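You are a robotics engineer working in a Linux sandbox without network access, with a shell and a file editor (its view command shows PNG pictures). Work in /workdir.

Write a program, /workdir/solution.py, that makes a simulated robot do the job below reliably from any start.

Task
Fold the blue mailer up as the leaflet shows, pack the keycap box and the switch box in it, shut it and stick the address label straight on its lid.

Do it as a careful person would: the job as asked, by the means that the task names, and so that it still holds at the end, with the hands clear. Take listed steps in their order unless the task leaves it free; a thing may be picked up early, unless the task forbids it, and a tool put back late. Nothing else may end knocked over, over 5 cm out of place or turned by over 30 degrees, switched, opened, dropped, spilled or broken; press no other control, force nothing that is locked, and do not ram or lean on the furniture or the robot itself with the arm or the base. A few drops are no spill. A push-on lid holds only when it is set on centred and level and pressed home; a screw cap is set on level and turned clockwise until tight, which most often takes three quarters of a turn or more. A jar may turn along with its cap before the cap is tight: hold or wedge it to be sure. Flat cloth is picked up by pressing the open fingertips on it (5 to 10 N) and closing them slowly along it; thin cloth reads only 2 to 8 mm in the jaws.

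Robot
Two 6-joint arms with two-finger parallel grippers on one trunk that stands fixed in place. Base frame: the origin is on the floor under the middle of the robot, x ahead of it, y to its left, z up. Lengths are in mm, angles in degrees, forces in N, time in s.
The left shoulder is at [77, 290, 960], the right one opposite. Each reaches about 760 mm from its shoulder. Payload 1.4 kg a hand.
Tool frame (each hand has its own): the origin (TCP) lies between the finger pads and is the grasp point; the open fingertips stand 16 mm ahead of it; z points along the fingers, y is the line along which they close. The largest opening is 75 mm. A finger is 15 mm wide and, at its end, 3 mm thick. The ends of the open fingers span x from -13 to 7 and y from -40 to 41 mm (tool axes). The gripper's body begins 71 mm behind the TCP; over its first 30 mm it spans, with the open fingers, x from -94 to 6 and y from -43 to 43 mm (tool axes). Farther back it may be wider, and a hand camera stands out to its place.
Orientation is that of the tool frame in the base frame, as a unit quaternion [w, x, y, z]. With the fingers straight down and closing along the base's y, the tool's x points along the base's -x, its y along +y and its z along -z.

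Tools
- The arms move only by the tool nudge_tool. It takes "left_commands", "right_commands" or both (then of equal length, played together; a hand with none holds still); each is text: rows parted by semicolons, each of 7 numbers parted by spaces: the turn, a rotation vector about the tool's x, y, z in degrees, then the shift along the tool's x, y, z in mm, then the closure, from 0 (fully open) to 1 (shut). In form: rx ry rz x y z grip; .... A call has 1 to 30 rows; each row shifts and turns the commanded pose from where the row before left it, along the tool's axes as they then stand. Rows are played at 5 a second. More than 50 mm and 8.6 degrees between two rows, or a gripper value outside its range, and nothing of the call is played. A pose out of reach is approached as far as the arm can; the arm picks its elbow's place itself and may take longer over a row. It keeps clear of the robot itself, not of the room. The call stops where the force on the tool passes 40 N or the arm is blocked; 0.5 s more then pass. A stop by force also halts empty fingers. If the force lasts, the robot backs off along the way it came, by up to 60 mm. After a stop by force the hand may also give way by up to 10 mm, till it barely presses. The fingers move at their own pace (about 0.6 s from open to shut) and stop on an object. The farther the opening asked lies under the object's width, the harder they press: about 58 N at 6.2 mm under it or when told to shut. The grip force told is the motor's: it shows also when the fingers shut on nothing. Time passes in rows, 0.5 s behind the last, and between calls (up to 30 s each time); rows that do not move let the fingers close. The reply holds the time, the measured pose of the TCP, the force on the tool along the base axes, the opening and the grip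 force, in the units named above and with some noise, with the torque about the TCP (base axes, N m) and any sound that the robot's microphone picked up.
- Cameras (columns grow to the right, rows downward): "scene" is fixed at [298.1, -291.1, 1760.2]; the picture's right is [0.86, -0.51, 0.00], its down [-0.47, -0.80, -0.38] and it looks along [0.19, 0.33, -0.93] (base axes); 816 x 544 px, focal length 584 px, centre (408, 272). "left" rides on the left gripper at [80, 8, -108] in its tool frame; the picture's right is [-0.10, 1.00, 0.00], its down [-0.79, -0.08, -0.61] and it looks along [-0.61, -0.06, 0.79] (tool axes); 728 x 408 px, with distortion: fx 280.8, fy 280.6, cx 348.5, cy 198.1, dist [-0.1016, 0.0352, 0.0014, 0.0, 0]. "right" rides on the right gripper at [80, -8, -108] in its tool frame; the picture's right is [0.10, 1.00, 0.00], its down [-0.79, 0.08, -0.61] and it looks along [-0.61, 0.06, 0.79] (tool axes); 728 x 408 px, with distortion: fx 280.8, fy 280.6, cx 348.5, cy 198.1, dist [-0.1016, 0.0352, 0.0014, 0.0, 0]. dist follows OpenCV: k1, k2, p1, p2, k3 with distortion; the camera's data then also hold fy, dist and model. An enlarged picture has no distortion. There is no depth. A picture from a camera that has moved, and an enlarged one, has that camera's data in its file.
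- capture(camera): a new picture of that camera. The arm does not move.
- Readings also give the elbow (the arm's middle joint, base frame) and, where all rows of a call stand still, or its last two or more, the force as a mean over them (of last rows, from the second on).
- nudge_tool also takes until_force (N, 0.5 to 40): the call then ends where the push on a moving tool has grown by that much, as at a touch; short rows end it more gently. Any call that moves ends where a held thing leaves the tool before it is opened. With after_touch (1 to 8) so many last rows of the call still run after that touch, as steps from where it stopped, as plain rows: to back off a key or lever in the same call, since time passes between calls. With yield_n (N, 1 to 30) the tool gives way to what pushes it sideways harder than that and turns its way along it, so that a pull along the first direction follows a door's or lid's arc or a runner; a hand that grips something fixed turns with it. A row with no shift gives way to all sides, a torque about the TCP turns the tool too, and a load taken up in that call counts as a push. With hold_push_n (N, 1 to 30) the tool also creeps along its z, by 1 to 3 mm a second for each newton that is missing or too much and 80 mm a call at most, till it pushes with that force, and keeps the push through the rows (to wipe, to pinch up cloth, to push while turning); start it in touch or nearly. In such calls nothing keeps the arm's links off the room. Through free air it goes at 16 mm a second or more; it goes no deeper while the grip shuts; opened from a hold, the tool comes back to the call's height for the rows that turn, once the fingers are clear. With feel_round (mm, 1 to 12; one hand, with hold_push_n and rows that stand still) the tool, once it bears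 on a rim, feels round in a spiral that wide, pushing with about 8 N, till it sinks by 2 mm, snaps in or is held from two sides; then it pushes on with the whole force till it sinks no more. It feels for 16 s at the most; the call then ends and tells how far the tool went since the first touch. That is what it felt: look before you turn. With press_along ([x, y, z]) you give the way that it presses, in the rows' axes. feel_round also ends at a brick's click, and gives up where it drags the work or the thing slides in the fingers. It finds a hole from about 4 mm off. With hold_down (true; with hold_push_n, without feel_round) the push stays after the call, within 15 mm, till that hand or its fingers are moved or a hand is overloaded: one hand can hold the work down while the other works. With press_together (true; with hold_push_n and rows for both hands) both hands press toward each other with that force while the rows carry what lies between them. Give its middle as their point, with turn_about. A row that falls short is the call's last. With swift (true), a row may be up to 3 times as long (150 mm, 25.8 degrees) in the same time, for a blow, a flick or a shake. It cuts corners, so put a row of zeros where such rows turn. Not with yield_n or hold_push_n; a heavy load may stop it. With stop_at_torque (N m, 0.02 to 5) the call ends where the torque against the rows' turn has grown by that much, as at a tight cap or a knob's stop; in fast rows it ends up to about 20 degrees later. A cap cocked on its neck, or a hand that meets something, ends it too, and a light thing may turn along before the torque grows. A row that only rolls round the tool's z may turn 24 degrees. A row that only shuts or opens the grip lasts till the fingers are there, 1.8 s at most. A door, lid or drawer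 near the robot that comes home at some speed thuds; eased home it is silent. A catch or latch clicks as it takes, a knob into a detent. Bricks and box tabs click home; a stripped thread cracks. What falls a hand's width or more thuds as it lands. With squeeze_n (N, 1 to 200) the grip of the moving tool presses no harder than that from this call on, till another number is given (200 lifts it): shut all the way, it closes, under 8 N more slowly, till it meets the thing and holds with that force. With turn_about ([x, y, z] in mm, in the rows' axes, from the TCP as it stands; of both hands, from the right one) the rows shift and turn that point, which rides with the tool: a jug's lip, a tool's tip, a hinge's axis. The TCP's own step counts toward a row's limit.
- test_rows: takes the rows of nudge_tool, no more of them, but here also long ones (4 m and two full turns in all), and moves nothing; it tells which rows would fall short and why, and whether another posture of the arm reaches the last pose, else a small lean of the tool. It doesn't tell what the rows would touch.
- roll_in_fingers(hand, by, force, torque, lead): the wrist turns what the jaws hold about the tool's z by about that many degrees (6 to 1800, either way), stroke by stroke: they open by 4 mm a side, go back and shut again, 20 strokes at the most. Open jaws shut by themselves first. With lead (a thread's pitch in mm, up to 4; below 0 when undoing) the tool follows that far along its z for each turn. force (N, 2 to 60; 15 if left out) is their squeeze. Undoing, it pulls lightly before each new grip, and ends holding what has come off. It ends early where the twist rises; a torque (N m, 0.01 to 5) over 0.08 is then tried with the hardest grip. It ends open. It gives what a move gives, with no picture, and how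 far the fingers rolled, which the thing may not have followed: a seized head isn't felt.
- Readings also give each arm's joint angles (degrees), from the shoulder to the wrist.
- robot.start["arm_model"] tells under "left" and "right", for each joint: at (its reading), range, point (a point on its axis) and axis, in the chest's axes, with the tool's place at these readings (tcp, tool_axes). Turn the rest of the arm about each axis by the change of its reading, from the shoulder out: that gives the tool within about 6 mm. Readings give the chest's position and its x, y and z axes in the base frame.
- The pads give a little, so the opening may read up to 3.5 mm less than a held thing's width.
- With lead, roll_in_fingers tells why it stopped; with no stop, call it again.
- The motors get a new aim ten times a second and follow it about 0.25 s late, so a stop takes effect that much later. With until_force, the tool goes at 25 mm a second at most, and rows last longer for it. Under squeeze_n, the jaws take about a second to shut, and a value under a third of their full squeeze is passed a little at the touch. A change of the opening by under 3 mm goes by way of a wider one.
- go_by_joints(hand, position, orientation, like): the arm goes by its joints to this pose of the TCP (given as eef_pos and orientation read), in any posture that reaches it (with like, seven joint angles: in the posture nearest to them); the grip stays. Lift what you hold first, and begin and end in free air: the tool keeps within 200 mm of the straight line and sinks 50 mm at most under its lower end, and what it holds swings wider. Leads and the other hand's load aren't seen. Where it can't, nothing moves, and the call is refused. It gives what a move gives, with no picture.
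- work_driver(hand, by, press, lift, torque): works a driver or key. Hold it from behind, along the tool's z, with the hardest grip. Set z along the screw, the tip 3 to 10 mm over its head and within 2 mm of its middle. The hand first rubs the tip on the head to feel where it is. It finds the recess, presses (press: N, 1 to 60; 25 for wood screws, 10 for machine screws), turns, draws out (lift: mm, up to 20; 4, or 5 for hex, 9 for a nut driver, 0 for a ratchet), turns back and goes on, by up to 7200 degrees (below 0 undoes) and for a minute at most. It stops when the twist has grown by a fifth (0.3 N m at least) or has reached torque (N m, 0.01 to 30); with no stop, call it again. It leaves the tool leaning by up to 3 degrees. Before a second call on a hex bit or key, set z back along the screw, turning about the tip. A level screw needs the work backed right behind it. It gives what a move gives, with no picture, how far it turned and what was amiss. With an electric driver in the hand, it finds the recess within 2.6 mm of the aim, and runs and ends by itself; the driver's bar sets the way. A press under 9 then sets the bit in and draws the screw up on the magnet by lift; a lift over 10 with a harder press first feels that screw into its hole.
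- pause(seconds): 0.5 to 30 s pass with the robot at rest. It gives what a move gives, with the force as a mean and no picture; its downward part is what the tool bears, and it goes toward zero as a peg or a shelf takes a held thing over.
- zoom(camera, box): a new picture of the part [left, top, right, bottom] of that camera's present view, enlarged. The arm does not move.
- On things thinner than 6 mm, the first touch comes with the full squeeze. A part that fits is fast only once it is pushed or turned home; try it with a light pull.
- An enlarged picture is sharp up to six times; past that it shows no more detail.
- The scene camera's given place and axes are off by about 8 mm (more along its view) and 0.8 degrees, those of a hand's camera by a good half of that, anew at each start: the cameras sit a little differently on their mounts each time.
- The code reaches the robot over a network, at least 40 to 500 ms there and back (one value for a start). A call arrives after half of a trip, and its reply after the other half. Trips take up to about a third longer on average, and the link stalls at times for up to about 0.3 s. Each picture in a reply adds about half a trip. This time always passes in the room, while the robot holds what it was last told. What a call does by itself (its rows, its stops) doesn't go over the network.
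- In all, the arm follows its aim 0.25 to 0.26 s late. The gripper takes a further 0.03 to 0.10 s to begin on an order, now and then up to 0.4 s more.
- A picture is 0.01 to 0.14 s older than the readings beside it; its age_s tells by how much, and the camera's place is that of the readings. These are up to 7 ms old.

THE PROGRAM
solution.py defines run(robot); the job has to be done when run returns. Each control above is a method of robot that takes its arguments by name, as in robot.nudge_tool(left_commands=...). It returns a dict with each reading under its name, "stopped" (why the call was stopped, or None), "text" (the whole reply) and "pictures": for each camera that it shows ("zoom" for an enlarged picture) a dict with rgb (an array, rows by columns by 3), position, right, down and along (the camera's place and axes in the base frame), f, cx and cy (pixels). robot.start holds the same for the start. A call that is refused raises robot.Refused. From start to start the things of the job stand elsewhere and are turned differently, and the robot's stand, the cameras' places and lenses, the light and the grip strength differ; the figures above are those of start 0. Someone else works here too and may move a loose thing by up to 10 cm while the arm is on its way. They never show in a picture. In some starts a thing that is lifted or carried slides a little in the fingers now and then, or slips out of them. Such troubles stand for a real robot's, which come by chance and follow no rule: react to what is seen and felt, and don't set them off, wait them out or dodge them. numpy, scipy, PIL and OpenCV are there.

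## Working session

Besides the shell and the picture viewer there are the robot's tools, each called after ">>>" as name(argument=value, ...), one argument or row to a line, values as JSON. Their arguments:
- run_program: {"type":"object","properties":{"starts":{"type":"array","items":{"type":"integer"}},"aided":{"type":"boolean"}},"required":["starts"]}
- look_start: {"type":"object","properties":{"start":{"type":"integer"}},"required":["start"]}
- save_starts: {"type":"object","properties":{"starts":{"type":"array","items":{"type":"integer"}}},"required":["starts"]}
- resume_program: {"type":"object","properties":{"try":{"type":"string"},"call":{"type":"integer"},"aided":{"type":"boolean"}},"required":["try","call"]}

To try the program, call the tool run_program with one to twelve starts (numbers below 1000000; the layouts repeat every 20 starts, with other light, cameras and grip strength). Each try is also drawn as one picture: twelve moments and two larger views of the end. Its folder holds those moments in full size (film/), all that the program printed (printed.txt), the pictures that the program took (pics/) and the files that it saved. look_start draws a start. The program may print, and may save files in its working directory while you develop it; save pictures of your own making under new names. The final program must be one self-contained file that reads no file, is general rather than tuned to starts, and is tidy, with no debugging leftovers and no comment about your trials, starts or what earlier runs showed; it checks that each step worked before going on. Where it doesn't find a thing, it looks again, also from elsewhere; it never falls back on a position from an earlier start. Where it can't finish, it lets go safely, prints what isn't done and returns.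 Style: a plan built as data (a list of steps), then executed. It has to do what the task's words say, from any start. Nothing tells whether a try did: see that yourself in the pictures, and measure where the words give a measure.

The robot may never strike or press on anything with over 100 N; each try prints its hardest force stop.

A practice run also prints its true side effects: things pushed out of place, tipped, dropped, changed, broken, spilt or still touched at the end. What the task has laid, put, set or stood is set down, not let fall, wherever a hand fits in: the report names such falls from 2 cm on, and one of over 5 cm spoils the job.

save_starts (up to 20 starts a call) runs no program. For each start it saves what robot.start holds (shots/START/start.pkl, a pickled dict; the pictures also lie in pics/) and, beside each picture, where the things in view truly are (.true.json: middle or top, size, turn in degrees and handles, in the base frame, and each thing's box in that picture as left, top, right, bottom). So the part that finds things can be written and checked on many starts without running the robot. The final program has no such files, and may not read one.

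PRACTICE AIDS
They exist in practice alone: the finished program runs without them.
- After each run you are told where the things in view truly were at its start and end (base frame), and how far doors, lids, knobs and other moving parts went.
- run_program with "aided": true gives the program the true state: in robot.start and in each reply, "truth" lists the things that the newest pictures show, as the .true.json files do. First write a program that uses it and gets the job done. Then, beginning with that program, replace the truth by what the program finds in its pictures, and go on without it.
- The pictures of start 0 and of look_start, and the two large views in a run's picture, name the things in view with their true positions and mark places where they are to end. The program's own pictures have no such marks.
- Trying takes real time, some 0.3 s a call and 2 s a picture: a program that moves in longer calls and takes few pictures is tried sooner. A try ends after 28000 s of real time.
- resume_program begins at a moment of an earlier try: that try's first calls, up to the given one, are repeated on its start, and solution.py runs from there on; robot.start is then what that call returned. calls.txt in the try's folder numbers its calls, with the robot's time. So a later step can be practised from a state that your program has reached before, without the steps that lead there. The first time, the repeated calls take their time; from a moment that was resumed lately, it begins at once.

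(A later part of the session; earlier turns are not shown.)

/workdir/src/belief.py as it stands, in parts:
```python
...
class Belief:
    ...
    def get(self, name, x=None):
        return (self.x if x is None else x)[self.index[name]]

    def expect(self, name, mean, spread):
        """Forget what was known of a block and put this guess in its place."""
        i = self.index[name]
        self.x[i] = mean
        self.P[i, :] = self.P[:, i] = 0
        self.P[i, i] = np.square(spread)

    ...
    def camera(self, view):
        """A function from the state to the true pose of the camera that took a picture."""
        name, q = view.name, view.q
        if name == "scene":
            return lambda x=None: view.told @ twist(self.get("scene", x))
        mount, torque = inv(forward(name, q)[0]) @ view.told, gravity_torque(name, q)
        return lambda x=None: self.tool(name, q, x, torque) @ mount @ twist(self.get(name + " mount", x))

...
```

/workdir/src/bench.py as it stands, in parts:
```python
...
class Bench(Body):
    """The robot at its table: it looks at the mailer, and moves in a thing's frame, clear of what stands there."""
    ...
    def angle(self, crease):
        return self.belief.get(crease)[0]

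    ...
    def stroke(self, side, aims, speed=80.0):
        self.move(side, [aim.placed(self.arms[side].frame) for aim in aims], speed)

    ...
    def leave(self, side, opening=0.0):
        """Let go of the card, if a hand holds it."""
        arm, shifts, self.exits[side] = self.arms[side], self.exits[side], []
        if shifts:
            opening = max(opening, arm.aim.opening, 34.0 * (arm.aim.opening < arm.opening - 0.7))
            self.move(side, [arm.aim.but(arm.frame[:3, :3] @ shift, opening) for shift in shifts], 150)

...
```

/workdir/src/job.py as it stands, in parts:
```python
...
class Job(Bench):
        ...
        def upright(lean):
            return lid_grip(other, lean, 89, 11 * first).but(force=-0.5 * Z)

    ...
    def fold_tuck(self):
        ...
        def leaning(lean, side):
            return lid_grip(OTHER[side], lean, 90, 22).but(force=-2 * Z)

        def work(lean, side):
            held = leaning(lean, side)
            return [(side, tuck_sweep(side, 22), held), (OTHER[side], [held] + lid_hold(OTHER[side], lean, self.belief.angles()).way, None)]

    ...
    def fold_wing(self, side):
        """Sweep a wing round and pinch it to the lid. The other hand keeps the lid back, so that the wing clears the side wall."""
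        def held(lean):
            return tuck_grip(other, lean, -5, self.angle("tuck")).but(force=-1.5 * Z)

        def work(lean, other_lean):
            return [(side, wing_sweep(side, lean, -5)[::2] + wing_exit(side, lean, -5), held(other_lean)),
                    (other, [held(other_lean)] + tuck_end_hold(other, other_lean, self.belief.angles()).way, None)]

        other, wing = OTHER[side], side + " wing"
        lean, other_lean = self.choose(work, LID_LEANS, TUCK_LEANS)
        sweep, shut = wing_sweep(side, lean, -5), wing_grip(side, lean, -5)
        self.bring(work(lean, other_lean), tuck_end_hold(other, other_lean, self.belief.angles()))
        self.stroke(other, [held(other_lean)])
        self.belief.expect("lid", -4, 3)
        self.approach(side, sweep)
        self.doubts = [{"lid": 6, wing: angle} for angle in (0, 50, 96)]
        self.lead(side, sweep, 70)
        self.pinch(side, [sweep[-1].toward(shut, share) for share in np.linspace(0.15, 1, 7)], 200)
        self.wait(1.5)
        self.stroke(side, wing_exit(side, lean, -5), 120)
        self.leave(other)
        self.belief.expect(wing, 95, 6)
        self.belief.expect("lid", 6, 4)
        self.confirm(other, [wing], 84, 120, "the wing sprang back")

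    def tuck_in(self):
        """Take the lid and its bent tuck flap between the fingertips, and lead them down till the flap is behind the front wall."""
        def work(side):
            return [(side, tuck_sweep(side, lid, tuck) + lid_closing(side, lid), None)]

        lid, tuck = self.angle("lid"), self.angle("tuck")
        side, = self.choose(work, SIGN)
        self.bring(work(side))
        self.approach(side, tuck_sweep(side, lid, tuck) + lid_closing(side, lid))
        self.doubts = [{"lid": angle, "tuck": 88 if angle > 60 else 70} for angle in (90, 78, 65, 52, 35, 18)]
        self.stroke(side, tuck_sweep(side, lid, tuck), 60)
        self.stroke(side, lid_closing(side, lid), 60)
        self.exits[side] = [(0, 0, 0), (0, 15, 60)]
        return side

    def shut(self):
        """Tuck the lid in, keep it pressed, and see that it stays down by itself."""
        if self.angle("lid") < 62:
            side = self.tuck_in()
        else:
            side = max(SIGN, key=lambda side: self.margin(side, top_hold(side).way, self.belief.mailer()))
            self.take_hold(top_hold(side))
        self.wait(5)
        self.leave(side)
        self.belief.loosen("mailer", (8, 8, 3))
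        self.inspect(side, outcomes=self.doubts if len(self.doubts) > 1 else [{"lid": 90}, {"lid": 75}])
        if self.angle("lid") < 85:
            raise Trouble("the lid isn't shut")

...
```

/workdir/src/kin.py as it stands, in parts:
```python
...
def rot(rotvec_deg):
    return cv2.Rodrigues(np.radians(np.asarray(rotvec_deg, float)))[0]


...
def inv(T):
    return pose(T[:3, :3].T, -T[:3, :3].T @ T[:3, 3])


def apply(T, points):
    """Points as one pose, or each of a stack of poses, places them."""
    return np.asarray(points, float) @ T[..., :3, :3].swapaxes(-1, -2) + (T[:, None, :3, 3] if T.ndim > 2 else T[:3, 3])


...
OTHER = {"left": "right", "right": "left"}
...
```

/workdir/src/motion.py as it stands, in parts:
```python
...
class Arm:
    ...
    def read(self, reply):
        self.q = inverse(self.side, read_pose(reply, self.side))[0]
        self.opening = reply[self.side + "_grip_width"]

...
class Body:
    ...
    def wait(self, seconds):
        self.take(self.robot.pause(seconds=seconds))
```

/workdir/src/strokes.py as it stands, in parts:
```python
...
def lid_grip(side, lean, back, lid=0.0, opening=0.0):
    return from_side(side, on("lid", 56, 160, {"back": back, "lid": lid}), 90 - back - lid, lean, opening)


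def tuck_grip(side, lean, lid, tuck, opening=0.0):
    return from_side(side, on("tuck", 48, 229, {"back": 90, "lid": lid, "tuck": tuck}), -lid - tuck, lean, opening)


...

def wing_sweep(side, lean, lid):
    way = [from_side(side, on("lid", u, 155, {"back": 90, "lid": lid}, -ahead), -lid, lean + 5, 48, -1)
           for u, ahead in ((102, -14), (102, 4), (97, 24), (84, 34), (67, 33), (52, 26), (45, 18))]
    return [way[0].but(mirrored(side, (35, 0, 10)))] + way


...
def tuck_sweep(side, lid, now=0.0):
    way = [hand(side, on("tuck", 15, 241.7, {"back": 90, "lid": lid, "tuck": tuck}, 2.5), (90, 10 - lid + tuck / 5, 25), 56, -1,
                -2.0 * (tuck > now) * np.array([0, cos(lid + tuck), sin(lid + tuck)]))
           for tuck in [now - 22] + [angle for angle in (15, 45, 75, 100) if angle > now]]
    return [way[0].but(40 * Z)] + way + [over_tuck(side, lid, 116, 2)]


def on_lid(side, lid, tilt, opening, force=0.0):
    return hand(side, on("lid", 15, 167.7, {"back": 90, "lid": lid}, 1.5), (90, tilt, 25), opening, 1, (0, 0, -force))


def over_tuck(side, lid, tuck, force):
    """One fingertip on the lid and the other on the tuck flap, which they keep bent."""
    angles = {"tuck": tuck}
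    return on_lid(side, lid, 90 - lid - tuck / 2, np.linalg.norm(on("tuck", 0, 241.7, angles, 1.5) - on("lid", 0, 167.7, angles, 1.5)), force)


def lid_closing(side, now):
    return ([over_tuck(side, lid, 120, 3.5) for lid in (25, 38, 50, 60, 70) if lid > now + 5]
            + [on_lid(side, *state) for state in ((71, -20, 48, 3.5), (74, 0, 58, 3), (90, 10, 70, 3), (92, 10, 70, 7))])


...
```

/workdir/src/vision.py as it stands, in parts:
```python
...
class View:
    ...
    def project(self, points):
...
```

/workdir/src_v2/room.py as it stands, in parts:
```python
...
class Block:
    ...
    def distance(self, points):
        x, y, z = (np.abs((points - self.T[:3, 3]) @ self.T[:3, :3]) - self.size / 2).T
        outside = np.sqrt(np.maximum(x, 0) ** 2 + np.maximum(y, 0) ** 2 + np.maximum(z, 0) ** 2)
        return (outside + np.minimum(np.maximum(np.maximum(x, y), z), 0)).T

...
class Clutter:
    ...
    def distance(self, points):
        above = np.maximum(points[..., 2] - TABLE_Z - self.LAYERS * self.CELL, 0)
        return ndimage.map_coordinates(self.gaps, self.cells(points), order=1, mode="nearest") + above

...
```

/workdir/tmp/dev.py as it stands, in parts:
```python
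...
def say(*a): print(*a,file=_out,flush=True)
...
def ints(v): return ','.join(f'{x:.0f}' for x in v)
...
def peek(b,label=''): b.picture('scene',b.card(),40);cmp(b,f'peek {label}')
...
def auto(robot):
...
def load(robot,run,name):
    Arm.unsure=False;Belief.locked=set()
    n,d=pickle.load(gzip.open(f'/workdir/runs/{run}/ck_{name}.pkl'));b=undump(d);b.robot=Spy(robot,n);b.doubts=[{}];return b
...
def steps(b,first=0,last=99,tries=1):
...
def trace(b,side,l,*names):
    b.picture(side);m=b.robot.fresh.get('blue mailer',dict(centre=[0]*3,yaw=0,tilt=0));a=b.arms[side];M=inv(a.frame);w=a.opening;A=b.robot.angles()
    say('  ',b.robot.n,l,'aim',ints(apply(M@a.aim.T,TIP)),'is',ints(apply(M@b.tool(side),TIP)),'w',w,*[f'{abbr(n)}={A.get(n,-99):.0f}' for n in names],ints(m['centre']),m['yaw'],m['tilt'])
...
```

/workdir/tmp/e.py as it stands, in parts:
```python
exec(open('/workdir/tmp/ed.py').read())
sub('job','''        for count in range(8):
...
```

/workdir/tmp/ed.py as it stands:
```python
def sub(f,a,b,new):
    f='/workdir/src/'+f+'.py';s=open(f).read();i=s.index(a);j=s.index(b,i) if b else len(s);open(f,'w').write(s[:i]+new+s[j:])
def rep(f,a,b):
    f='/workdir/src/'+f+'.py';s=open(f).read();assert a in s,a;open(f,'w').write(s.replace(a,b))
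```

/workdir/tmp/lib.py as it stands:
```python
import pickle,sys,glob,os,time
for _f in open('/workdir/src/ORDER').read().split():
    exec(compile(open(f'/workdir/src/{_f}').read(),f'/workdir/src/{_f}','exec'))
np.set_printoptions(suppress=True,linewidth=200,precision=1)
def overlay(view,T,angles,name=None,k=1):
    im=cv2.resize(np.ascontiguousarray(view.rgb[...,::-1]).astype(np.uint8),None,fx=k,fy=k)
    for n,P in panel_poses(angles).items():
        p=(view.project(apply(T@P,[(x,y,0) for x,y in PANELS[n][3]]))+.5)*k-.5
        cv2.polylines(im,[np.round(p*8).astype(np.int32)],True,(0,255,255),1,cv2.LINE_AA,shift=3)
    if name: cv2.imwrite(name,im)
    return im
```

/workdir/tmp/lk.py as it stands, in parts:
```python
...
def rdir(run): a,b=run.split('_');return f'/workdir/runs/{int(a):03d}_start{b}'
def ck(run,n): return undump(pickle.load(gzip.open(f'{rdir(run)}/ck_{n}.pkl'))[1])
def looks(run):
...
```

View /workdir/tmp/a.png

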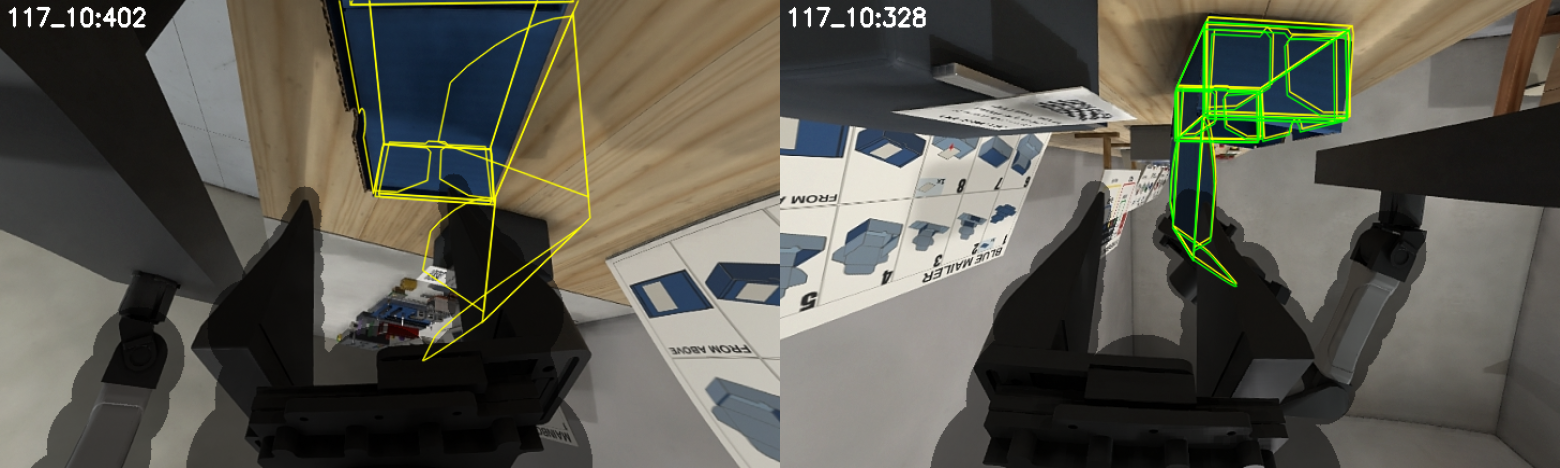

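```bash
cd /workdir && python3 - <<'EOF'
exec(open('tmp/ed.py').read())
rep('strokes','''((71, -20, 48, 3.5), (74, 0, 58, 3), (90, 10, 70, 3), (92, 10, 70, 7))])
''','''((71, -20, 48, 3.5), (74, 0, 58, 3), (90, 10, 70, 3), (92, 10, 70, 6))])


def front_squaring(side):
    """One fingertip stays on the shut lid while the other pushes the front wall upright."""
    return [on_lid(side, 92, -20, opening, 6) for opening in (70, 40, 40)]
''')
rep('job','''tuck_sweep(side, lid, tuck) + lid_closing(side, lid), None)]''','''tuck_sweep(side, lid, tuck) + lid_closing(side, lid) + front_squaring(side), None)]''')
rep('job','''        self.exits[side] = [(0, 0, 0), (0, 15, 60)]
        return side''','''        self.exits[side] = [(0, 0, 4), (0, 0, 60)]
        self.stroke(side, front_squaring(side))
        return side''')
rep('job','''        self.wait(5)
        self.leave(side)
''','''        self.wait(5)
        self.leave(side, 60)
''')
rep('job','''tuck_grip(other, lean, -5, self.angle("tuck"))''','''tuck_grip(other, lean, lid, self.angle("tuck"))''')
rep('job','''        other, wing = OTHER[side], side + " wing"
''','''        other, wing, lid = OTHER[side], side + " wing", self.angle("lid") - 4
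''')
rep('job','lean, -5)','lean, lid)')
rep('job','''        self.belief.expect("lid", -4, 3)
''','')
rep('job','''            return lid_grip(OTHER[side], lean, 90, 22)''','''            return lid_grip(OTHER[side], lean, 90, 17)''')
rep('job','tuck_sweep(side, 22)','tuck_sweep(side, 16)')
rep('strokes','[over_tuck(side, lid, 116, 2)]','[over_tuck(side, lid, 120, 2)]')
EOF
grep -l -i label tmp/e*.py tmp/p*.py; cat tmp/e32.py | cut -c1-220; grep -h "address label" -r shots/0/pics/*.true.json | head -2; python3 -c "
import json;d=json.load(open('/workdir/shots/0/pics/000_scene.true.json'));print([t for t in d['things'] if 'label' in t['name']]);print([k for k in d])"
cat > tmp/r.py <<'EOF'
def lab(b,l=''):
    F=b.robot.fresh;t=F.get('address label');m=F.get('blue mailer')
    if t: say('     label',l,{k:v for k,v in t.items() if k in('centre','yaw','tilt')},*(['rel',ints(rot((0,0,-m['yaw']))@np.subtract(t['centre'],m['centre'])),t['yaw']-m['yaw']] if m else []))
def run(robot):
    b,i=auto(robot)
    st=Bench.stroke
    def st2(b,side,aims,speed=80.):
        st(b,side,aims,speed)
        if speed==40: trace(b,side,len(aims));lab(b)
    Bench.stroke=st2
    steps(b,i,19,1);peek(b);lab(b)
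EOF
./mk tmp/r.py
```

```text
tmp/e29.py
tmp/e31.py
tmp/e32.py
tmp/plan.py

def run(robot):
    b=load(robot,'074_start10','h');B=b.belief
    def see(l): peek(b,l,90);say(b.robot.fresh.get('address label'))
    H=lambda y,z,w=0:hand(R,(9,y,z),(90,-52,10),w,-1)
    b.stroke(R,[H(-11,122),H(-11,113)],40);b.settle(R);see('touch')
    b.stroke(R,[H(-21,99),H(-27,86),H(-29,75)],40);see('laid');watch(b,L,(380,120,805),60)
    P=lambda y,w:hand(L,(0,y,57.5),(90,0,35),w)
    b.hold(L,hand(L,(5,14,57.5),(110,0,40),22),5,30);see('pinned')
    b.stroke(R,[H(-29,75,10)],40);b.stroke(R,[H(-38,70,10)],30);hpeek(b,R);b.stroke(R,[H(-60,75,10),H(-70,110,10)],30);hpeek(b,R);b.park(R);see('off');b.release(L,30)
    for y in(27,1,-25):
        a=hand(L,(0,y,57),(0,0,10),34);b.hold(L,a,6,25);b.release(L,20);say(b.heard)
    b.park(L);see('end');b.reach(L,hand(L,(150,0,35),(90,0,25),75));watch(b,L,(380,120,800),60);save(b,'l')
{"time_s": 0.0, "things": [{"name": "blue mailer", "centre": [442.0, 79.0, 741.0], "size": [160.0, 101.0, 3.0], "yaw": -122.0, "tilt": 0, "foot_top_z": [740.0, 743.0], "box": [245, 135, 381, 237]}, {"name": "keycap box", "centre": [621.0, 276.0, 748.0], "size": [46.0, 86.0, 17.0], "yaw": -135.0, "tilt": 0, "foot_top_z": [740.0, 757.0], "box": [417, 258, 446, 294]}, {"name": "blue mailer inside", "top": [445.0, 77.0, 743.0], "size": [116.0, 74.0], "yaw": -122.0}, {"name": "switch box", "centre": [464.0, -206.0, 748.0], "size": [42.0, 76.0, 17.0], "yaw": -98.0, "tilt": 0, "foot_top_z": [740.0, 757.0], "box": [102, 203, 154, 249]}, {"name": "address label", "centre": [580.0, -156.0, 815.0], "size": [56.0, 80.0, 0.0], "yaw": -110.0, "tilt": 0, "foot_top_z": [815.0, 816.0], "box": [150, 290, 167, 322]}, {"name": "blue mailer front wall", "centre": [375.0, 122.0, 741.0], "moves":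 "turns", "axis": [0.54, 0.84, 0.0], "pivot": [399.0, 106.0, 741.0], "now": 0.0, "shut_open": [90.0, 0.0], "box": [268, 94, 402, 185]}, {"name": "blue mailer right front ear", "centre": [323.0, 38.0, 741.0], "handles": [[317.0, 22.0, 741.0]], "moves": "turns", "axis": [-0.84, 0.54, 0.0], "pivot": [333.0, 57.0, 741.0], "now": -0.0, "shut_open": [90.0, 0.0], "box": [232, 89, 284, 136]}, {"name": "blue mailer left front ear", "centre": [429.0, 204.0, 741.0], "handles": [[441.0, 216.0, 741.0]], "moves": "turns", "axis": [0.84, -0.54, 0.0], "pivot": [416.0, 187.0, 741.0], "now": -0.0, "shut_open": [90.0, 0.0], "box": [380, 151, 424, 195]}, {"name": "blue mailer right outer wall", "centre": [383.0, -13.0, 741.0], "moves": "turns", "axis": [-0.84, 0.54, 0.0], "pivot": [399.0, 12.0, 741.0], "now": -0.0, "shut_open": [90.0, 0.0], "box": [203, 115, 267, 199]}, {"name": "blue mailer left outer wall", "centre": [500.0, 171.0, 741.0], "moves": "turns", "axis": [0.84, -0.54, 0.0], "pivot": [485.0, 147.0, 741.0], "now": -0.0, "shut_open": [90.0, 0.0], "box": [348, 186, 417, 249]}, {"name": "blue mailer right wall top", "centre": [366.0, -39.0, 741.0], "moves": "turns", "axis": [-0.84, 0.54, 0.0], "pivot": [368.0, -36.0, 741.0], "now": -0.0, "shut_open": [90.0, 0.0], "box": [199, 117, 219, 182]}, {"name": "blue mailer left wall top", "centre": [517.0, 198.0, 741.0], "moves": "turns", "axis": [0.84, -0.54, 0.0], "pivot": [515.0, 195.0, 741.0], "now": -0.0, "shut_open": [90.0, 0.0], "box": [381, 203, 419, 249]}, {"name": "blue mailer right inner wall", "centre": [349.0, -66.0, 741.0], "handles": [[339.0, -83.0, 741.0]], "moves": "turns", "axis": [-0.84, 0.54, 0.0], "pivot": [364.0, -42.0, 741.0], "now": -0.0, "shut_open": [90.0, 0.0], "box": [159, 98, 215, 180]}, {"name": "blue mailer back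 wall", "centre": [508.0, 37.0, 741.0], "moves": "turns", "axis": [-0.54, -0.84, 0.0], "pivot": [484.0, 52.0, 741.0], "now": -0.0, "shut_open": [90.0, 0.0], "box": [243, 200, 346, 260]}, {"name": "blue mailer left inner wall", "centre": [534.0, 224.0, 741.0], "handles": [[545.0, 242.0, 741.0]], "moves": "turns", "axis": [0.84, -0.54, 0.0], "pivot": [519.0, 201.0, 741.0], "now": -0.0, "shut_open": [90.0, 0.0], "box": [385, 203, 438, 258]}, {"name": "blue mailer right back ear", "centre": [454.0, -46.0, 741.0], "handles": [[442.0, -58.0, 741.0]], "moves": "turns", "axis": [-0.84, 0.54, 0.0], "pivot": [468.0, -28.0, 741.0], "now": 0.0, "shut_open": [90.0, 0.0], "box": [209, 189, 246, 225]}]}
{"time_s": 0.0, "things": [{"name": "blue mailer", "centre": [442.0, 79.0, 741.0], "size": [160.0, 101.0, 3.0], "yaw": -122.0, "tilt": 0, "foot_top_z": [740.0, 743.0], "box": [599, 152, 701, 232]}, {"name": "keycap box", "centre": [621.0, 276.0, 748.0], "size": [46.0, 86.0, 17.0], "yaw": -135.0, "tilt": 0, "foot_top_z": [740.0, 757.0], "box": [641, 252, 701, 283]}, {"name": "blue mailer inside", "top": [445.0, 77.0, 743.0], "size": [116.0, 74.0], "yaw": -122.0}, {"name": "switch box", "centre": [464.0, -206.0, 748.0], "size": [42.0, 76.0, 17.0], "yaw": -98.0, "tilt": 0, "foot_top_z": [740.0, 757.0], "box": [472, 172, 520, 216]}, {"name": "address label", "centre": [580.0, -156.0, 815.0], "size": [56.0, 80.0, 0.0], "yaw": -110.0, "tilt": 0, "foot_top_z": [815.0, 816.0], "box": [517, 254, 535, 266]}, {"name": "blue mailer front wall", "centre": [375.0, 122.0, 741.0], "moves": "turns", "axis": [0.54, 0.84, 0.0], "pivot": [399.0, 106.0, 741.0], "now": 0.0, "shut_open": [90.0, 0.0], "box": [670, 126, 733, 201]}, {"name": "blue mailer right front ear", "centre": [323.0, 38.0, 741.0], "handles":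 [[317.0, 22.0, 741.0]], "moves": "turns", "axis": [-0.84, 0.54, 0.0], "pivot": [333.0, 57.0, 741.0], "now": -0.0, "shut_open": [90.0, 0.0], "box": [662, 117, 724, 153]}, {"name": "blue mailer left front ear", "centre": [429.0, 204.0, 741.0], "handles": [[441.0, 216.0, 741.0]], "moves": "turns", "axis": [0.84, -0.54, 0.0], "pivot": [416.0, 187.0, 741.0], "now": -0.0, "shut_open": [90.0, 0.0], "box": [703, 190, 732, 212]}, {"name": "blue mailer right outer wall", "centre": [383.0, -13.0, 741.0], "moves": "turns", "axis": [-0.84, 0.54, 0.0], "pivot": [399.0, 12.0, 741.0], "now": -0.0, "shut_open": [90.0, 0.0], "box": [584, 130, 670, 192]}, {"name": "blue mailer left outer wall", "centre": [500.0, 171.0, 741.0], "moves": "turns", "axis": [0.84, -0.54, 0.0], "pivot": [485.0, 147.0, 741.0], "now": -0.0, "shut_open": [90.0, 0.0], "box": [632, 202, 713, 245]}, {"name": "blue mailer right wall top", "centre": [366.0, -39.0, 741.0], "moves": "turns", "axis": [-0.84, 0.54, 0.0], "pivot": [368.0, -36.0, 741.0], "now": -0.0, "shut_open": [90.0, 0.0], "box": [585, 131, 654, 175]}, {"name": "blue mailer left wall top", "centre": [517.0, 198.0, 741.0], "moves": "turns", "axis": [0.84, -0.54, 0.0], "pivot": [515.0, 195.0, 741.0], "now": -0.0, "shut_open": [90.0, 0.0], "box": [646, 218, 711, 245]}, {"name": "blue mailer right inner wall", "centre": [349.0, -66.0, 741.0], "handles": [[339.0, -83.0, 741.0]], "moves": "turns", "axis": [-0.84, 0.54, 0.0], "pivot": [364.0, -42.0, 741.0], "now": -0.0, "shut_open": [90.0, 0.0], "box": [571, 108, 653, 173]}, {"name": "blue mailer back wall", "centre": [508.0, 37.0, 741.0], "moves": "turns", "axis": [-0.54, -0.84, 0.0], "pivot": [484.0, 52.0, 741.0], "now": -0.0, "shut_open": [90.0, 0.0], "box": [568, 192, 632, 246]}, {"name": "blue mailer left inner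 wall", "centre": [534.0, 224.0, 741.0], "handles": [[545.0, 242.0, 741.0]], "moves": "turns", "axis": [0.84, -0.54, 0.0], "pivot": [519.0, 201.0, 741.0], "now": -0.0, "shut_open": [90.0, 0.0], "box": [646, 219, 717, 255]}, {"name": "blue mailer right back ear", "centre": [454.0, -46.0, 741.0], "handles": [[442.0, -58.0, 741.0]], "moves": "turns", "axis": [-0.84, 0.54, 0.0], "pivot": [468.0, -28.0, 741.0], "now": 0.0, "shut_open": [90.0, 0.0], "box": [565, 181, 598, 211]}]}
[{'name': 'address label', 'centre': [580.0, -156.0, 815.0], 'size': [56.0, 80.0, 0.0], 'yaw': -110.0, 'tilt': 0, 'foot_top_z': [815.0, 816.0], 'box': [498, 324, 554, 366]}]
['time_s', 'things']
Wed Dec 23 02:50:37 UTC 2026
```

>>> resume_program(
  try="117_start10",
  call=402,
  aided=true,
)

```text
start 10: the program ran to its end; ended at 854 s after 44 calls; force stops 0; side effects: none; picture: runs/118_start10/film.png
truly, at the start (base frame, mm): blue mailer middle [302.0, 50.0, 741.0], turned -88.0 degrees; keycap box middle [575.0, 260.0, 748.0], turned -105.0 degrees; blue mailer inside top [306.0, 50.0, 743.0], turned -88.0 degrees; switch box middle [386.0, -183.0, 748.0], turned -41.0 degrees; address label middle [466.0, -133.0, 815.0], turned -86.0 degrees; blue mailer left back ear middle [377.0, 151.0, 741.0], turned to 0.0 degrees (shut 90.0, open 0.0); blue mailer left wall top middle [298.0, 191.0, 741.0], turned to -0.0 degrees (shut 90.0, open 0.0); blue mailer left outer wall middle [299.0, 159.0, 741.0], turned to -0.0 degrees (shut 90.0, open 0.0); blue mailer left inner wall middle [297.0, 222.0, 741.0], turned to -0.0 degrees (shut 90.0, open 0.0); blue mailer right inner wall middle [307.0, -121.0, 741.0], turned to -0.0 degrees (shut 90.0, open 0.0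); blue mailer right wall top middle [306.0, -90.0, 741.0], turned to -0.0 degrees (shut 90.0, open 0.0); label feeder middle [509.0, -130.0, 777.0], turned -86.0 degrees; blue mailer left lid wing middle [456.0, 145.0, 741.0], turned to 0.0 degrees (shut 90.0, open 0.0); blue mailer right outer wall middle [305.0, -59.0, 741.0], turned to -0.0 degrees (shut 90.0, open 0.0); blue mailer right back ear middle [383.0, -46.0, 741.0], turned to 0.0 degrees (shut 90.0, open 0.0); blue mailer left front ear middle [222.0, 147.0, 741.0], turned to -0.0 degrees (shut 90.0, open 0.0)
truly, at the end (base frame, mm): blue mailer middle [408.0, 67.0, 741.0], turned -69.0 degrees; switch box middle [427.0, 43.0, 751.0], turned -70.0 degrees; address label middle [414.0, 49.0, 798.0], turned -69.0 degrees; red plug middle [343.0, 464.0, 748.0], turned 90.0 degrees; yellow plug middle [295.0, 488.0, 748.0], turned 90.0 degrees; blue plug middle [391.0, 464.0, 748.0], turned 90.0 degrees; green plug middle [247.0, 488.0, 748.0], turned 90.0 degrees; chip heat sink middle [495.0, -395.0, 748.0], turned -90.0 degrees; processor middle [495.0, -465.0, 757.0], turned -90.0 degrees; blue mailer left wall top middle [380.0, 139.0, 799.0], turned to 83.0 degrees (shut 90.0, open 0.0); processor rest middle [495.0, -465.0, 747.0], turned -90.0 degrees; blue mailer left outer wall middle [379.0, 142.0, 770.0], turned to 89.5 degrees (shut 90.0, open 0.0); blue mailer left inner wall middle [381.0, 135.0, 772.0], turned to 96.2 degrees (shut 90.0, open 0.0); blue mailer left front ear middle [350.0, 127.0, 771.0], turned to 89.4 degrees (shut 90.0, open 0.0); blue mailer left lid wing middle [385.0, 130.0, 776.0], turned to 94.6 degrees (shut 90.0, open 0.0); processor cooler middle [605.0, -465.0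, 761.0], turned -90.0 degrees
truly, parts that move: blue mailer left back ear turns from 90 (shut) to 0 (open) degrees: 0 at the start, 0 to 0 on the way, 0 at the end; blue mailer left wall top turns from 90 (shut) to 0 (open) degrees: -0 at the start, -0 to 83.2 on the way, 83 at the end; blue mailer left outer wall turns from 90 (shut) to 0 (open) degrees: -0 at the start, -0 to 89.5 on the way, 89.5 at the end; blue mailer left inner wall turns from 90 (shut) to 0 (open) degrees: -0 at the start, -0 to 96.2 on the way, 96.2 at the end; blue mailer right inner wall turns from 90 (shut) to 0 (open) degrees: -0 at the start, -0 to 95.8 on the way, 95.8 at the end; blue mailer right wall top turns from 90 (shut) to 0 (open) degrees: -0 at the start, -0 to 83.6 on the way, 83.4 at the end; blue mailer left lid wing turns from 90 (shut) to 0 (open) degrees: 0 at the start, -0.6 to 168.1 on the way, 94.6 at the end; blue mailer right outer wall turns from 90 (shut) to 0 (open) degrees: -0 at the start, -0 to 89.5 on the way, 89.5 at the end
```

```bash
cd /workdir && ./show 19;  RAW=1 C=4 W=390 python3 tmp/lk.py 118_10:400-460
```

```text
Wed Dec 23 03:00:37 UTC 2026
=== runs/118_start10
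## 19 stick the label on call 402 t 781.1 cpu 1
   chose ((90,15,40),('right',-58,10))
  406 l 164-8 358,70,-70 err 6,2,0 lid=85/91 LW=99/95
   site 410,70,-70 16
  409 s 76-6 413,70,-69 err 5,3,-0 front=82/83 lid=85/92 LW=99/95
   415 1 aim -0,-18,13 is 0,-19,10 w 25.6 408,67,741 -69.0 0
     label  {'centre': [466.0, -133.0, 819.0], 'yaw': -86.0, 'tilt': 0} rel 208,-18,78 -17.0
     right pinch 416 aim 0,-25,9 is 1,-25,9 lag [0.4 0.3 0.4 0.1 0.4 0.3] w 0.2 F 2,0,2
   418 2 aim 0,-25,75 is 1,-26,73 w 0.2 408,67,741 -69.0 0
     label  {'centre': [462.0, -132.0, 870.0], 'yaw': -86.0, 'tilt': 38} rel 205,-21,129 -17.0
   422 5 aim 20,-26,75 is 21,-25,75 w 0.2 408,67,741 -69.0 0
     label  {'centre': [418.0, 50.0, 811.0], 'yaw': -69.0, 'tilt': 11} rel 19,3,70 0.0
  424 l UNSEEN 33-8 413,70,-69 err 5,3,-0 lid=85/92 LW=99/95
   427 1 aim 20,-26,75 is 21,-26,74 w 10.5 408,67,741 -69.0 0
     label  {'centre': [416.0, 49.0, 808.0], 'yaw': -69.0, 'tilt': 16} rel 20,1,67 0.0
  432 l 84-1 413,70,-69 err 5,3,-0 lid=85/92 LW=99/95
  436 l 159-7 413,70,-69 err 5,3,-0 lid=85/92 LW=99/95
  440 l 167-7 413,70,-69 err 5,3,-0 lid=85/92 LW=99/95
## 20 DONE call 445 t 853.0 cpu 4
  446 peek  413,70,-69 err 5,3,-0 lid=85/92 LW=99/95
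     label  {'centre': [414.0, 49.0, 798.0], 'yaw': -69.0, 'tilt': 3} rel 19,-1,57 0.0
```

View /workdir/tmp/a.png

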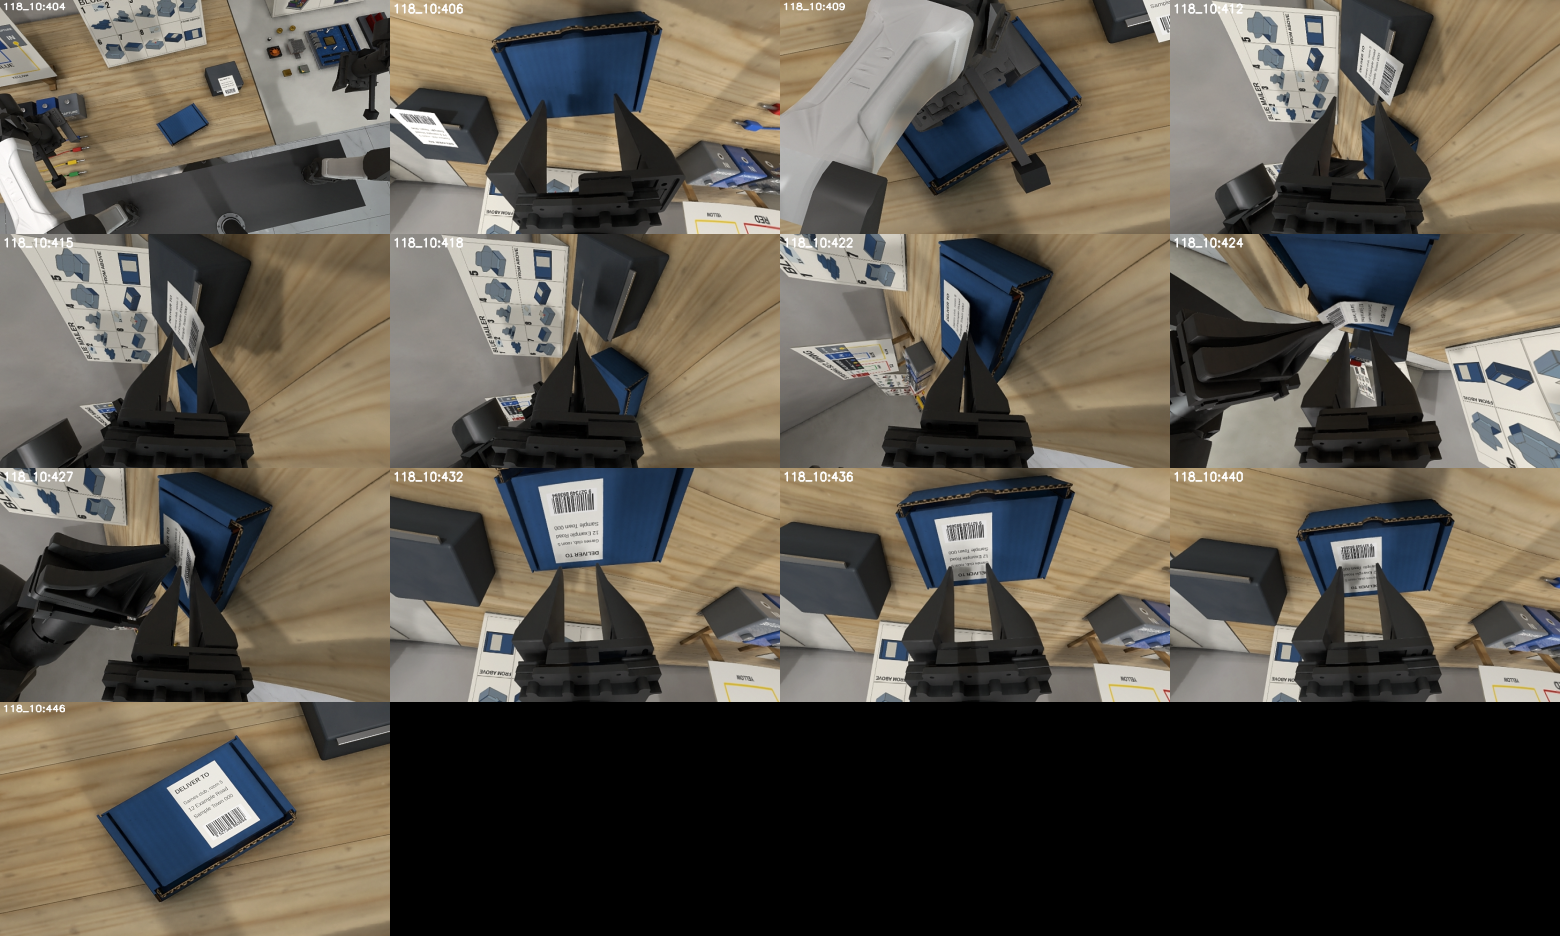

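```bash
cd /workdir && nproc; cat dry; cp -r src src_v3; grep -h -B1 -A1 "pinch.*aim -\?7[67],16,21" runs/10[5-8]_*/log.txt | grep -E "pinch|click" | sed 's/lag \[.*\]//' | cut -c1-90 | head -70; cat src/vision.py
```

```text
2
#!/bin/bash
cd /workdir; for s in "$@"; do echo $s; done | OMP_NUM_THREADS=1 OPENBLAS_NUM_THREADS=1 xargs -P 2 -I{} sh -c 'python3 tmp/dry.py {} > tmp/dry_{}.txt 2>&1'; for s in "$@"; do cat tmp/dry_$s.txt; done | cut -c1-${W:-220}
     right pinch 386 aim 56,91,102 is 56,90,102  w 2.0 F 1,0,0
     left pinch 394 aim -77,16,21 is -72,19,23  w 8.5 F 1,-3,0
     left pinch 395 aim -77,16,21 is -72,19,23  w 9.2 F 0,-2,0
   ! 396 ['heard: click']
     right pinch 415 aim 76,16,21 is 87,11,22  w 0.0 F -1,-0,2
     right pinch 416 aim 76,16,21 is 87,11,22  w 0.0 F -1,0,2
     right pinch 437 aim 77,16,21 is 71,17,24  w 8.9 F 0,3,-1
     right pinch 438 aim 77,16,21 is 71,17,24  w 8.9 F 2,3,-2
     right pinch 440 aim 77,16,11 is 71,18,24  w 8.9 F 1,3,2
     right pinch 442 aim 77,16,21 is 73,15,25  w 8.2 F -1,2,4
     right pinch 443 aim 77,16,21 is 72,15,25  w 9.4 F -1,-0,4
   ! 444 ['heard: click']
     right pinch 191 aim 56,96,100 is 53,99,101  w 2.4 F -3,-1,2
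     left pinch 199 aim -76,16,21 is -76,20,25  w 8.7 F 1,-1,-2
     left pinch 200 aim -76,16,21 is -76,20,25  w 8.9 F 0,-1,-2
   ! 201 ['heard: click']
     left pinch 220 aim -56,46,109 is -56,44,107  w 2.2 F 1,-0,0
     right pinch 228 aim 76,16,21 is 77,22,26  w 0.0 F 2,3,-0
     right pinch 229 aim 76,16,21 is 77,22,26  w 0.0 F 1,2,0
     right pinch 231 aim 76,16,11 is 74,28,19  w 0.0 F 1,1,0
     right pinch 233 aim 76,16,21 is 76,22,24  w 0.0 F -1,-2,3
     right pinch 234 aim 76,16,21 is 76,22,24  w 0.0 F -0,-1,1
     right pinch 236 aim 76,16,11 is 73,26,18  w 0.0 F 3,4,-1
     right pinch 238 aim 76,16,21 is 74,21,26  w 0.0 F -1,-1,4
     right pinch 239 aim 76,16,21 is 74,21,26  w 0.0 F 0,-1,3
     right pinch 241 aim 76,16,11 is 69,24,18  w 0.0 F 2,3,-0
     right pinch 243 aim 76,16,21 is 72,21,27  w 0.3 F -0,1,3
     right pinch 244 aim 76,16,21 is 72,20,27  w 0.3 F -0,0,4
TROUBLE 12 Trouble("the side's tab didn't click home") ['fold_side:raise Trouble("the side
     right pinch 243 aim 56,93,101 is 56,91,101  w 2.6 F -5,-3,-1
     left pinch 251 aim -76,16,21 is -78,15,19  w 8.5 F 0,0,-4
     left pinch 252 aim -76,16,21 is -78,15,19  w 9.1 F 0,1,-4
   ! 253 ["left hand out of reach, approached as far as the arm can: row 6 (row 6: the arm
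     right pinch 183 aim 56,98,99 is 58,95,95  w 2.1 F 0,0,0
     left pinch 191 aim -76,16,21 is -80,30,39  w 0.0 F -1,2,6
     left pinch 192 aim -76,16,21 is -80,30,39  w 0.0 F -2,2,7
     right pinch 231 aim 56,94,100 is 56,95,100  w 2.2 F -0,0,0
     left pinch 239 aim -76,16,21 is -78,21,26  w 8.5 F 1,-1,1
     left pinch 240 aim -76,16,21 is -78,20,26  w 9.2 F 2,-0,0
   ! 241 ['heard: click', 'stopped in row 7 (left hand): the arm was blocked; the commande
     right pinch 337 aim 56,88,103 is 55,88,103  w 2.2 F -1,0,0
     left pinch 345 aim -76,16,21 is -75,18,22  w 8.3 F -1,-0,2
     left pinch 346 aim -76,16,21 is -75,18,22  w 8.3 F -1,-1,2
     left pinch 348 aim -76,16,11 is -75,18,21  w 8.3 F -4,3,9
     left pinch 350 aim -76,16,21 is -76,15,20  w 8.5 F -2,0,5
     left pinch 351 aim -76,16,21 is -76,15,20  w 9.1 F -3,1,4
   ! 352 ['heard: click']
     right pinch 371 aim 76,16,21 is 70,28,28  w 0.0 F 2,2,-0
     right pinch 372 aim 76,16,21 is 70,28,28  w 0.0 F 3,2,-1
     right pinch 374 aim 76,16,11 is 70,31,21  w 0.0 F 2,1,-2
     right pinch 376 aim 76,16,21 is 76,25,26  w 0.1 F 0,-1,4
     right pinch 377 aim 76,16,21 is 76,24,26  w 0.1 F -0,-1,4
     right pinch 379 aim 76,16,11 is 73,27,17  w 0.1 F 2,-1,0
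     right pinch 381 aim 76,16,21 is 75,23,23  w 0.0 F 1,1,3
     right pinch 382 aim 76,16,21 is 75,23,23  w 0.0 F 1,0,3
     right pinch 384 aim 76,16,11 is 73,24,15  w 0.0 F 3,2,-2
     right pinch 386 aim 76,16,21 is 77,19,22  w 0.0 F 0,-1,2
     right pinch 387 aim 76,16,21 is 77,19,22  w 0.0 F -0,-1,4
TROUBLE 12 Trouble("the side's tab didn't click home") ['fold_side:raise Trouble("the side
     right pinch 411 aim 77,16,21 is 71,11,15  w 2.2 F -0,3,-3
     right pinch 412 aim 77,16,21 is 71,11,15  w 2.9 F -0,4,-2
     right pinch 414 aim 77,16,11 is 70,12,12  w 2.5 F -6,-1,6
     right pinch 416 aim 77,16,21 is 73,12,18  w 2.0 F -2,-1,4
     right pinch 417 aim 77,16,21 is 73,12,18  w 2.6 F -2,0,4
     right pinch 419 aim 77,16,11 is 72,14,15  w 2.1 F -2,-0,4
     right pinch 421 aim 77,16,21 is 73,14,21  w 1.6 F -2,-1,8
     right pinch 422 aim 77,16,21 is 73,14,21  w 2.6 F -3,0,5
     right pinch 424 aim 77,16,11 is 71,15,18  w 2.5 F -4,-3,6
     right pinch 426 aim 77,16,21 is 72,15,21  w 2.1 F -2,0,4
     right pinch 427 aim 77,16,21 is 72,15,21  w 2.6 F -3,1,5


# ---------------------------------------------------------------- pictures

WOOD = np.array([140.0, 120.0, 90.0])    # pictures are balanced so that the table has this colour


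class View:
    """A picture with its lens; points are given in the camera's own frame."""

    def __init__(self, name, picture, q=None, gain=1.0):
        self.name, self.q = name, q
        self.rgb = (np.asarray(picture["rgb"]) * gain).astype(np.float32)
        self.told = pose(Rotation.from_matrix(np.c_[picture["right"], picture["down"], picture["along"]]).as_matrix(),
                         picture["position"])
        self.focal = np.array([picture["f"], picture.get("fy", picture["f"])])
        self.centre = np.array([picture["cx"], picture["cy"]]) - 0.5
        self.dist = np.asarray(picture.get("dist", np.zeros(5)), float)
        self.size = np.array(self.rgb.shape[1::-1])
        self.open = np.ones(self.rgb.shape[:2], np.uint8)

    def project(self, points):
        points = np.asarray(points, float)
        xy = np.clip(points[..., :2] / np.maximum(points[..., 2:], 1.0), -3, 3)
        x, y = xy[..., 0], xy[..., 1]
        k1, k2, p1, p2, k3 = self.dist
        r2 = np.minimum(x * x + y * y, 3.5)
        radial = 1 + r2 * (k1 + r2 * (k2 + r2 * k3))
        bent = np.stack([x * radial + 2 * p1 * x * y + p2 * (r2 + 2 * x * x),
                         y * radial + 2 * p2 * x * y + p1 * (r2 + 2 * y * y)], -1)
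        return bent * self.focal + self.centre

    def sample(self, pixels, image=None):
        pixels = pixels.astype(np.float32)
        return cv2.remap(self.rgb if image is None else image, pixels[..., 0], pixels[..., 1], cv2.INTER_LINEAR)

    def shows(self, pixels):
        return self.sample(pixels, self.open) > 0

    def cover(self, middles, radii):
        """Mark what lies behind these balls as hidden."""
        ahead = middles[:, 2] > radii + 20
        for pixel, radius in zip(self.project(middles[ahead]), radii[ahead] * self.focal[0] / middles[ahead, 2]):
            cv2.circle(self.open, (int(pixel[0]), int(pixel[1])), int(radius) + 1, 0, -1)


def chroma(rgb):
    """Logarithms of blue over red and of blue over green."""
    logs = np.log(rgb + 4.0)
    return logs[..., 2] - logs[..., 0], logs[..., 2] - logs[..., 1]


def is_blue(rgb):
    over_red, over_green = chroma(rgb)
    return (over_red > 0.42) & (over_green > 0.17)


def is_wood(rgb):
    over_red, over_green = chroma(rgb)
    return (over_red < -0.2) & (over_red > -1.0) & (over_green < -0.13) & (over_green - over_red < 0.4)


def is_teal(rgb):
    over_red, over_green = chroma(rgb)
    return (over_red - over_green > 0.4) & (over_green < 0.17) & (over_green > -0.3)


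def is_orange(rgb):
    over_red, over_green = chroma(rgb)
    return (over_green - over_red > 0.38) & (over_red < -0.8)


def is_white(rgb):
    return (np.abs(chroma(rgb)[0]) < 0.25) & (rgb[..., 2] > 1.15 * WOOD[2])


def face_depths(eye, rays, poses):
    """For each panel, the multiple of each ray at which it meets the panel's near face; inf where it misses."""
    depths = []
    for number, P in enumerate(poses.values()):
        start, along = (eye - P[:3, 3]) @ P[:3, :3], rays @ P[:3, :3]
        depth = (np.sign(start[2]) * CARD / 2 - start[2]) / (along[..., 2] + 1e-9)
        depths.append(np.where((depth > 0) & (panel_at(start + depth[..., None] * along) == number), depth, np.inf))
    return np.array(depths)


def outline_points(view, T, angles, parts=tuple(PANELS)):
    """The edge samples at which the camera should see blue card end, against the table or a cut edge.

    Gives their indices among the parts' samples, their pixels and the normals that point away from the blue.
    """
    poses, eye = panel_poses(angles), inv(T)[:3, 3]
    points = np.concatenate([apply(poses[name], EDGES[name][0]) for name in parts])
    tangents = np.concatenate([EDGES[name][1] @ poses[name][:3, :3].T for name in parts])
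    cut = np.concatenate([EDGES[name][2] for name in parts])
    owner = np.repeat([list(PANELS).index(name) for name in parts], [len(EDGES[name][2]) for name in parts])
    rays = points - eye
    distance = np.linalg.norm(rays, axis=1)
    pixel = np.maximum(distance / view.focal[0], 0.3)
    across = np.cross(tangents, rays)
    square = np.linalg.norm(across, axis=1) / distance
    across /= (square * distance + 1e-9)[:, None]
    thickness = np.repeat(points[1::2] - points[::2], 2, axis=0)
    to_twin = (thickness * across).sum(1) * np.tile([1, -1], len(points) // 2)
    across *= np.where(to_twin < 0, -1, 1)[:, None]
    cut_shows = cut & ((np.cross(tangents, thickness) * rays).sum(1) < 0)

    probes = np.array([-5 * pixel, -2 * pixel, 2 * pixel, 5 * pixel + CARD * ~cut])
    depths = face_depths(eye, rays + probes[..., None] * across, poses)
    blue = np.isfinite(depths).any(0)
    depths[owner, :, np.arange(len(points))] = np.inf
    hidden = (1 - depths.min((0, 1))) * distance > 5
    on_cut = cut_shows & blue[:2].all(0) & ((np.abs(to_twin) > 3 * pixel) | ~blue[2:].any(0))
    on_rim = ~cut_shows & ~blue[:2].any(0) & blue[3]

    here = view.project(apply(T, points))
    keep = np.flatnonzero((on_cut | on_rim) & ~hidden & (square > 0.3) & view.shows(here[None])[0])
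    normals = view.project(apply(T, (points + across * np.where(on_cut, 1, -1)[:, None])[keep])) - here[keep]
    return keep, here[keep], normals / (np.linalg.norm(normals, axis=1, keepdims=True) + 1e-9)


def find_edges(view, pixels, normals, reach):
    """How far along each normal the nearest step from blue to brown lies; nan where there is none."""
    if not len(pixels):
        return np.zeros(0)
    steps = np.arange(-reach - 4, reach + 4.1, 0.5)
    line = pixels[:, None] + steps[:, None] * normals[:, None]
    line = sum(view.sample(line + aside * normals[:, None, ::-1] * (1, -1)) for aside in (-3, 0, 3)) / 3
    blue, brown, red = is_blue(line), chroma(line)[0] < -0.18, line[..., 0]
    count = len(steps) - 16

    def part(values, shift):
        return values[:, 8 + shift:8 + shift + count]

    low, mid, high = (part(red, shift + 2) - part(red, shift - 2) for shift in (-1, 0, 1))
    good = ((part(blue, -8) | part(blue, -5)) & (part(brown, 8) | part(brown, 5) | part(brown, 3)) & (mid >= low) & (mid > high)
            & (mid > 0.3 * (part(red, 7) - part(red, -7))) & (mid > 8))
    shifts = steps[8:8 + count] + 0.25 * (high - low) / np.maximum(2 * mid - low - high, 1e-3)
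    best = np.where(good, np.abs(shifts), np.inf).argmin(1)
    rows = np.arange(len(pixels))
    return np.where(good[rows, best], shifts[rows, best], np.nan)


class Fit:
    """How many edge samples were found in a picture, and how many clash with it: they lie on bare wood or amid the blue."""

    def __init__(self, view, pixels, normals, found):
        self.found, self.clashes = found.sum(), 0
        if not found.all():
            line = view.sample(pixels[~found, None] + np.arange(-6, 7, 3)[:, None] * normals[~found, None])
            self.clashes = (is_wood(line[:, :2]).all(1) | is_blue(line).all(1)).sum()
        self.good = self.found >= max(30, min(0.5 * len(found), 5.5 * self.clashes))
        self.wrong = self.clashes > max(30, self.found)
        self.score = self.found - 2 * self.clashes


def fit_outline(view, model, x, reaches):
    """Fit parameters x with standard normal priors, so that the model's edges meet the picture's.

    model(x) gives the mailer's pose in the camera and the creases' angles.
    Gives x, its covariance and the Fit.
    """
    count, queue = len(x), [reach for reach in reaches for _ in range(5)]
    while queue:
        reach = queue.pop(0)
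        chosen, pixels, normals = outline_points(view, *model(x))
        targets = pixels + find_edges(view, pixels, normals, reach)[:, None] * normals

        def misses(x):
            T, angles = model(x)
            points = np.concatenate([apply(T @ P, EDGES[name][0]) for name, P in panel_poses(angles).items()])
            return np.nan_to_num(((view.project(points[chosen]) - targets) * normals).sum(1), nan=1e3)

        miss = misses(x)
        J = np.stack([(misses(x + 0.01 * e) - miss) / 0.01 for e in np.eye(count)], 1)
        dx = np.zeros(count)
        for scale in np.array([1, 0.7, 0.5, 0.4, 0.35, 0.35]) * reach:
            weight = 1 / (1 + ((miss + J @ dx) / scale) ** 2) ** 2 / (1.4 * scale) ** 2
            H = J.T @ (J * weight[:, None]) + np.eye(count)
            dx = -np.linalg.solve(H, J.T @ (weight * miss) + x)
        x = x + dx
        if np.abs(J @ dx).max(initial=0) < 0.1 * reach:
            queue = [shorter for shorter in queue if shorter < reach]
    return x, np.linalg.inv(H), Fit(view, pixels, normals, np.abs(misses(x)) < 2)


def scan_crease(view, T, angles, crease, candidates):
    """The candidate angle of a crease that explains most of the picture's edges; None if its panel shows at none."""
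    scale = view.focal[0] / np.linalg.norm(T[:3, 3])
    own = np.concatenate([[name == crease or name.endswith(crease + " ear")] * len(EDGES[name][0]) for name in PANELS])
    scores, counts = [], []
    for angle in candidates:
        chosen, pixels, normals = outline_points(view, T, {**angles, crease: angle})
        found = np.isfinite(find_edges(view, pixels, normals, max(2, round(1.5 * scale))))
        crowding = np.maximum(1 - cdist(pixels[found], pixels[found]) / (6 * scale), 0).sum(1)
        scores.append((1 / crowding).sum() - 0.4 * (~found).sum())
        counts.append((found & own[chosen]).sum())
    best = ndimage.convolve1d(scores, (0.2, 0.6, 0.2)).argmax()
    return candidates[best] if counts[best] >= 4 else None


def twist(x):
    """A small pose from a shift and a rotation vector."""
    return pose(rot(x[3:6]), x[:3])
```

```bash
cd /workdir && cat > tmp/t.py <<'EOF'
exec(open('/workdir/tmp/lk.py').read().split("if __name__")[0])
ims=[]
for run in('105_17','105_10'):
    E=looks(run);j=ck(run,4);n=pickle.load(gzip.open(f'{rdir(run)}/ck_3.pkl'))[0]
    k=[k for k in E if k>n and E[k]['view'][2]['name']=='scene'][0]
    v,B=get(E[k]);im=np.ascontiguousarray(v.rgb[...,::-1].clip(0,255)).astype(np.uint8);im[v.open==0]//=2
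    im=cv2.resize(im,None,fx=2,fy=2,interpolation=cv2.INTER_CUBIC)
    g=np.mgrid[150:900:6,-600:700:6,741:742].reshape(3,-1).T.astype(float)
    d=j.things['clutter'].distance(g)
    for p in v.project(apply(inv(B.camera(v)()),g[d<1])): cv2.circle(im,tuple(int(x*2+1) for x in p),1,(0,0,255),-1)
    ims.append(im[300:1000,:900])
cv2.imwrite('/workdir/tmp/a.png',np.hstack(ims))
EOF
python3 tmp/t.py
```

```text
(no output)
```

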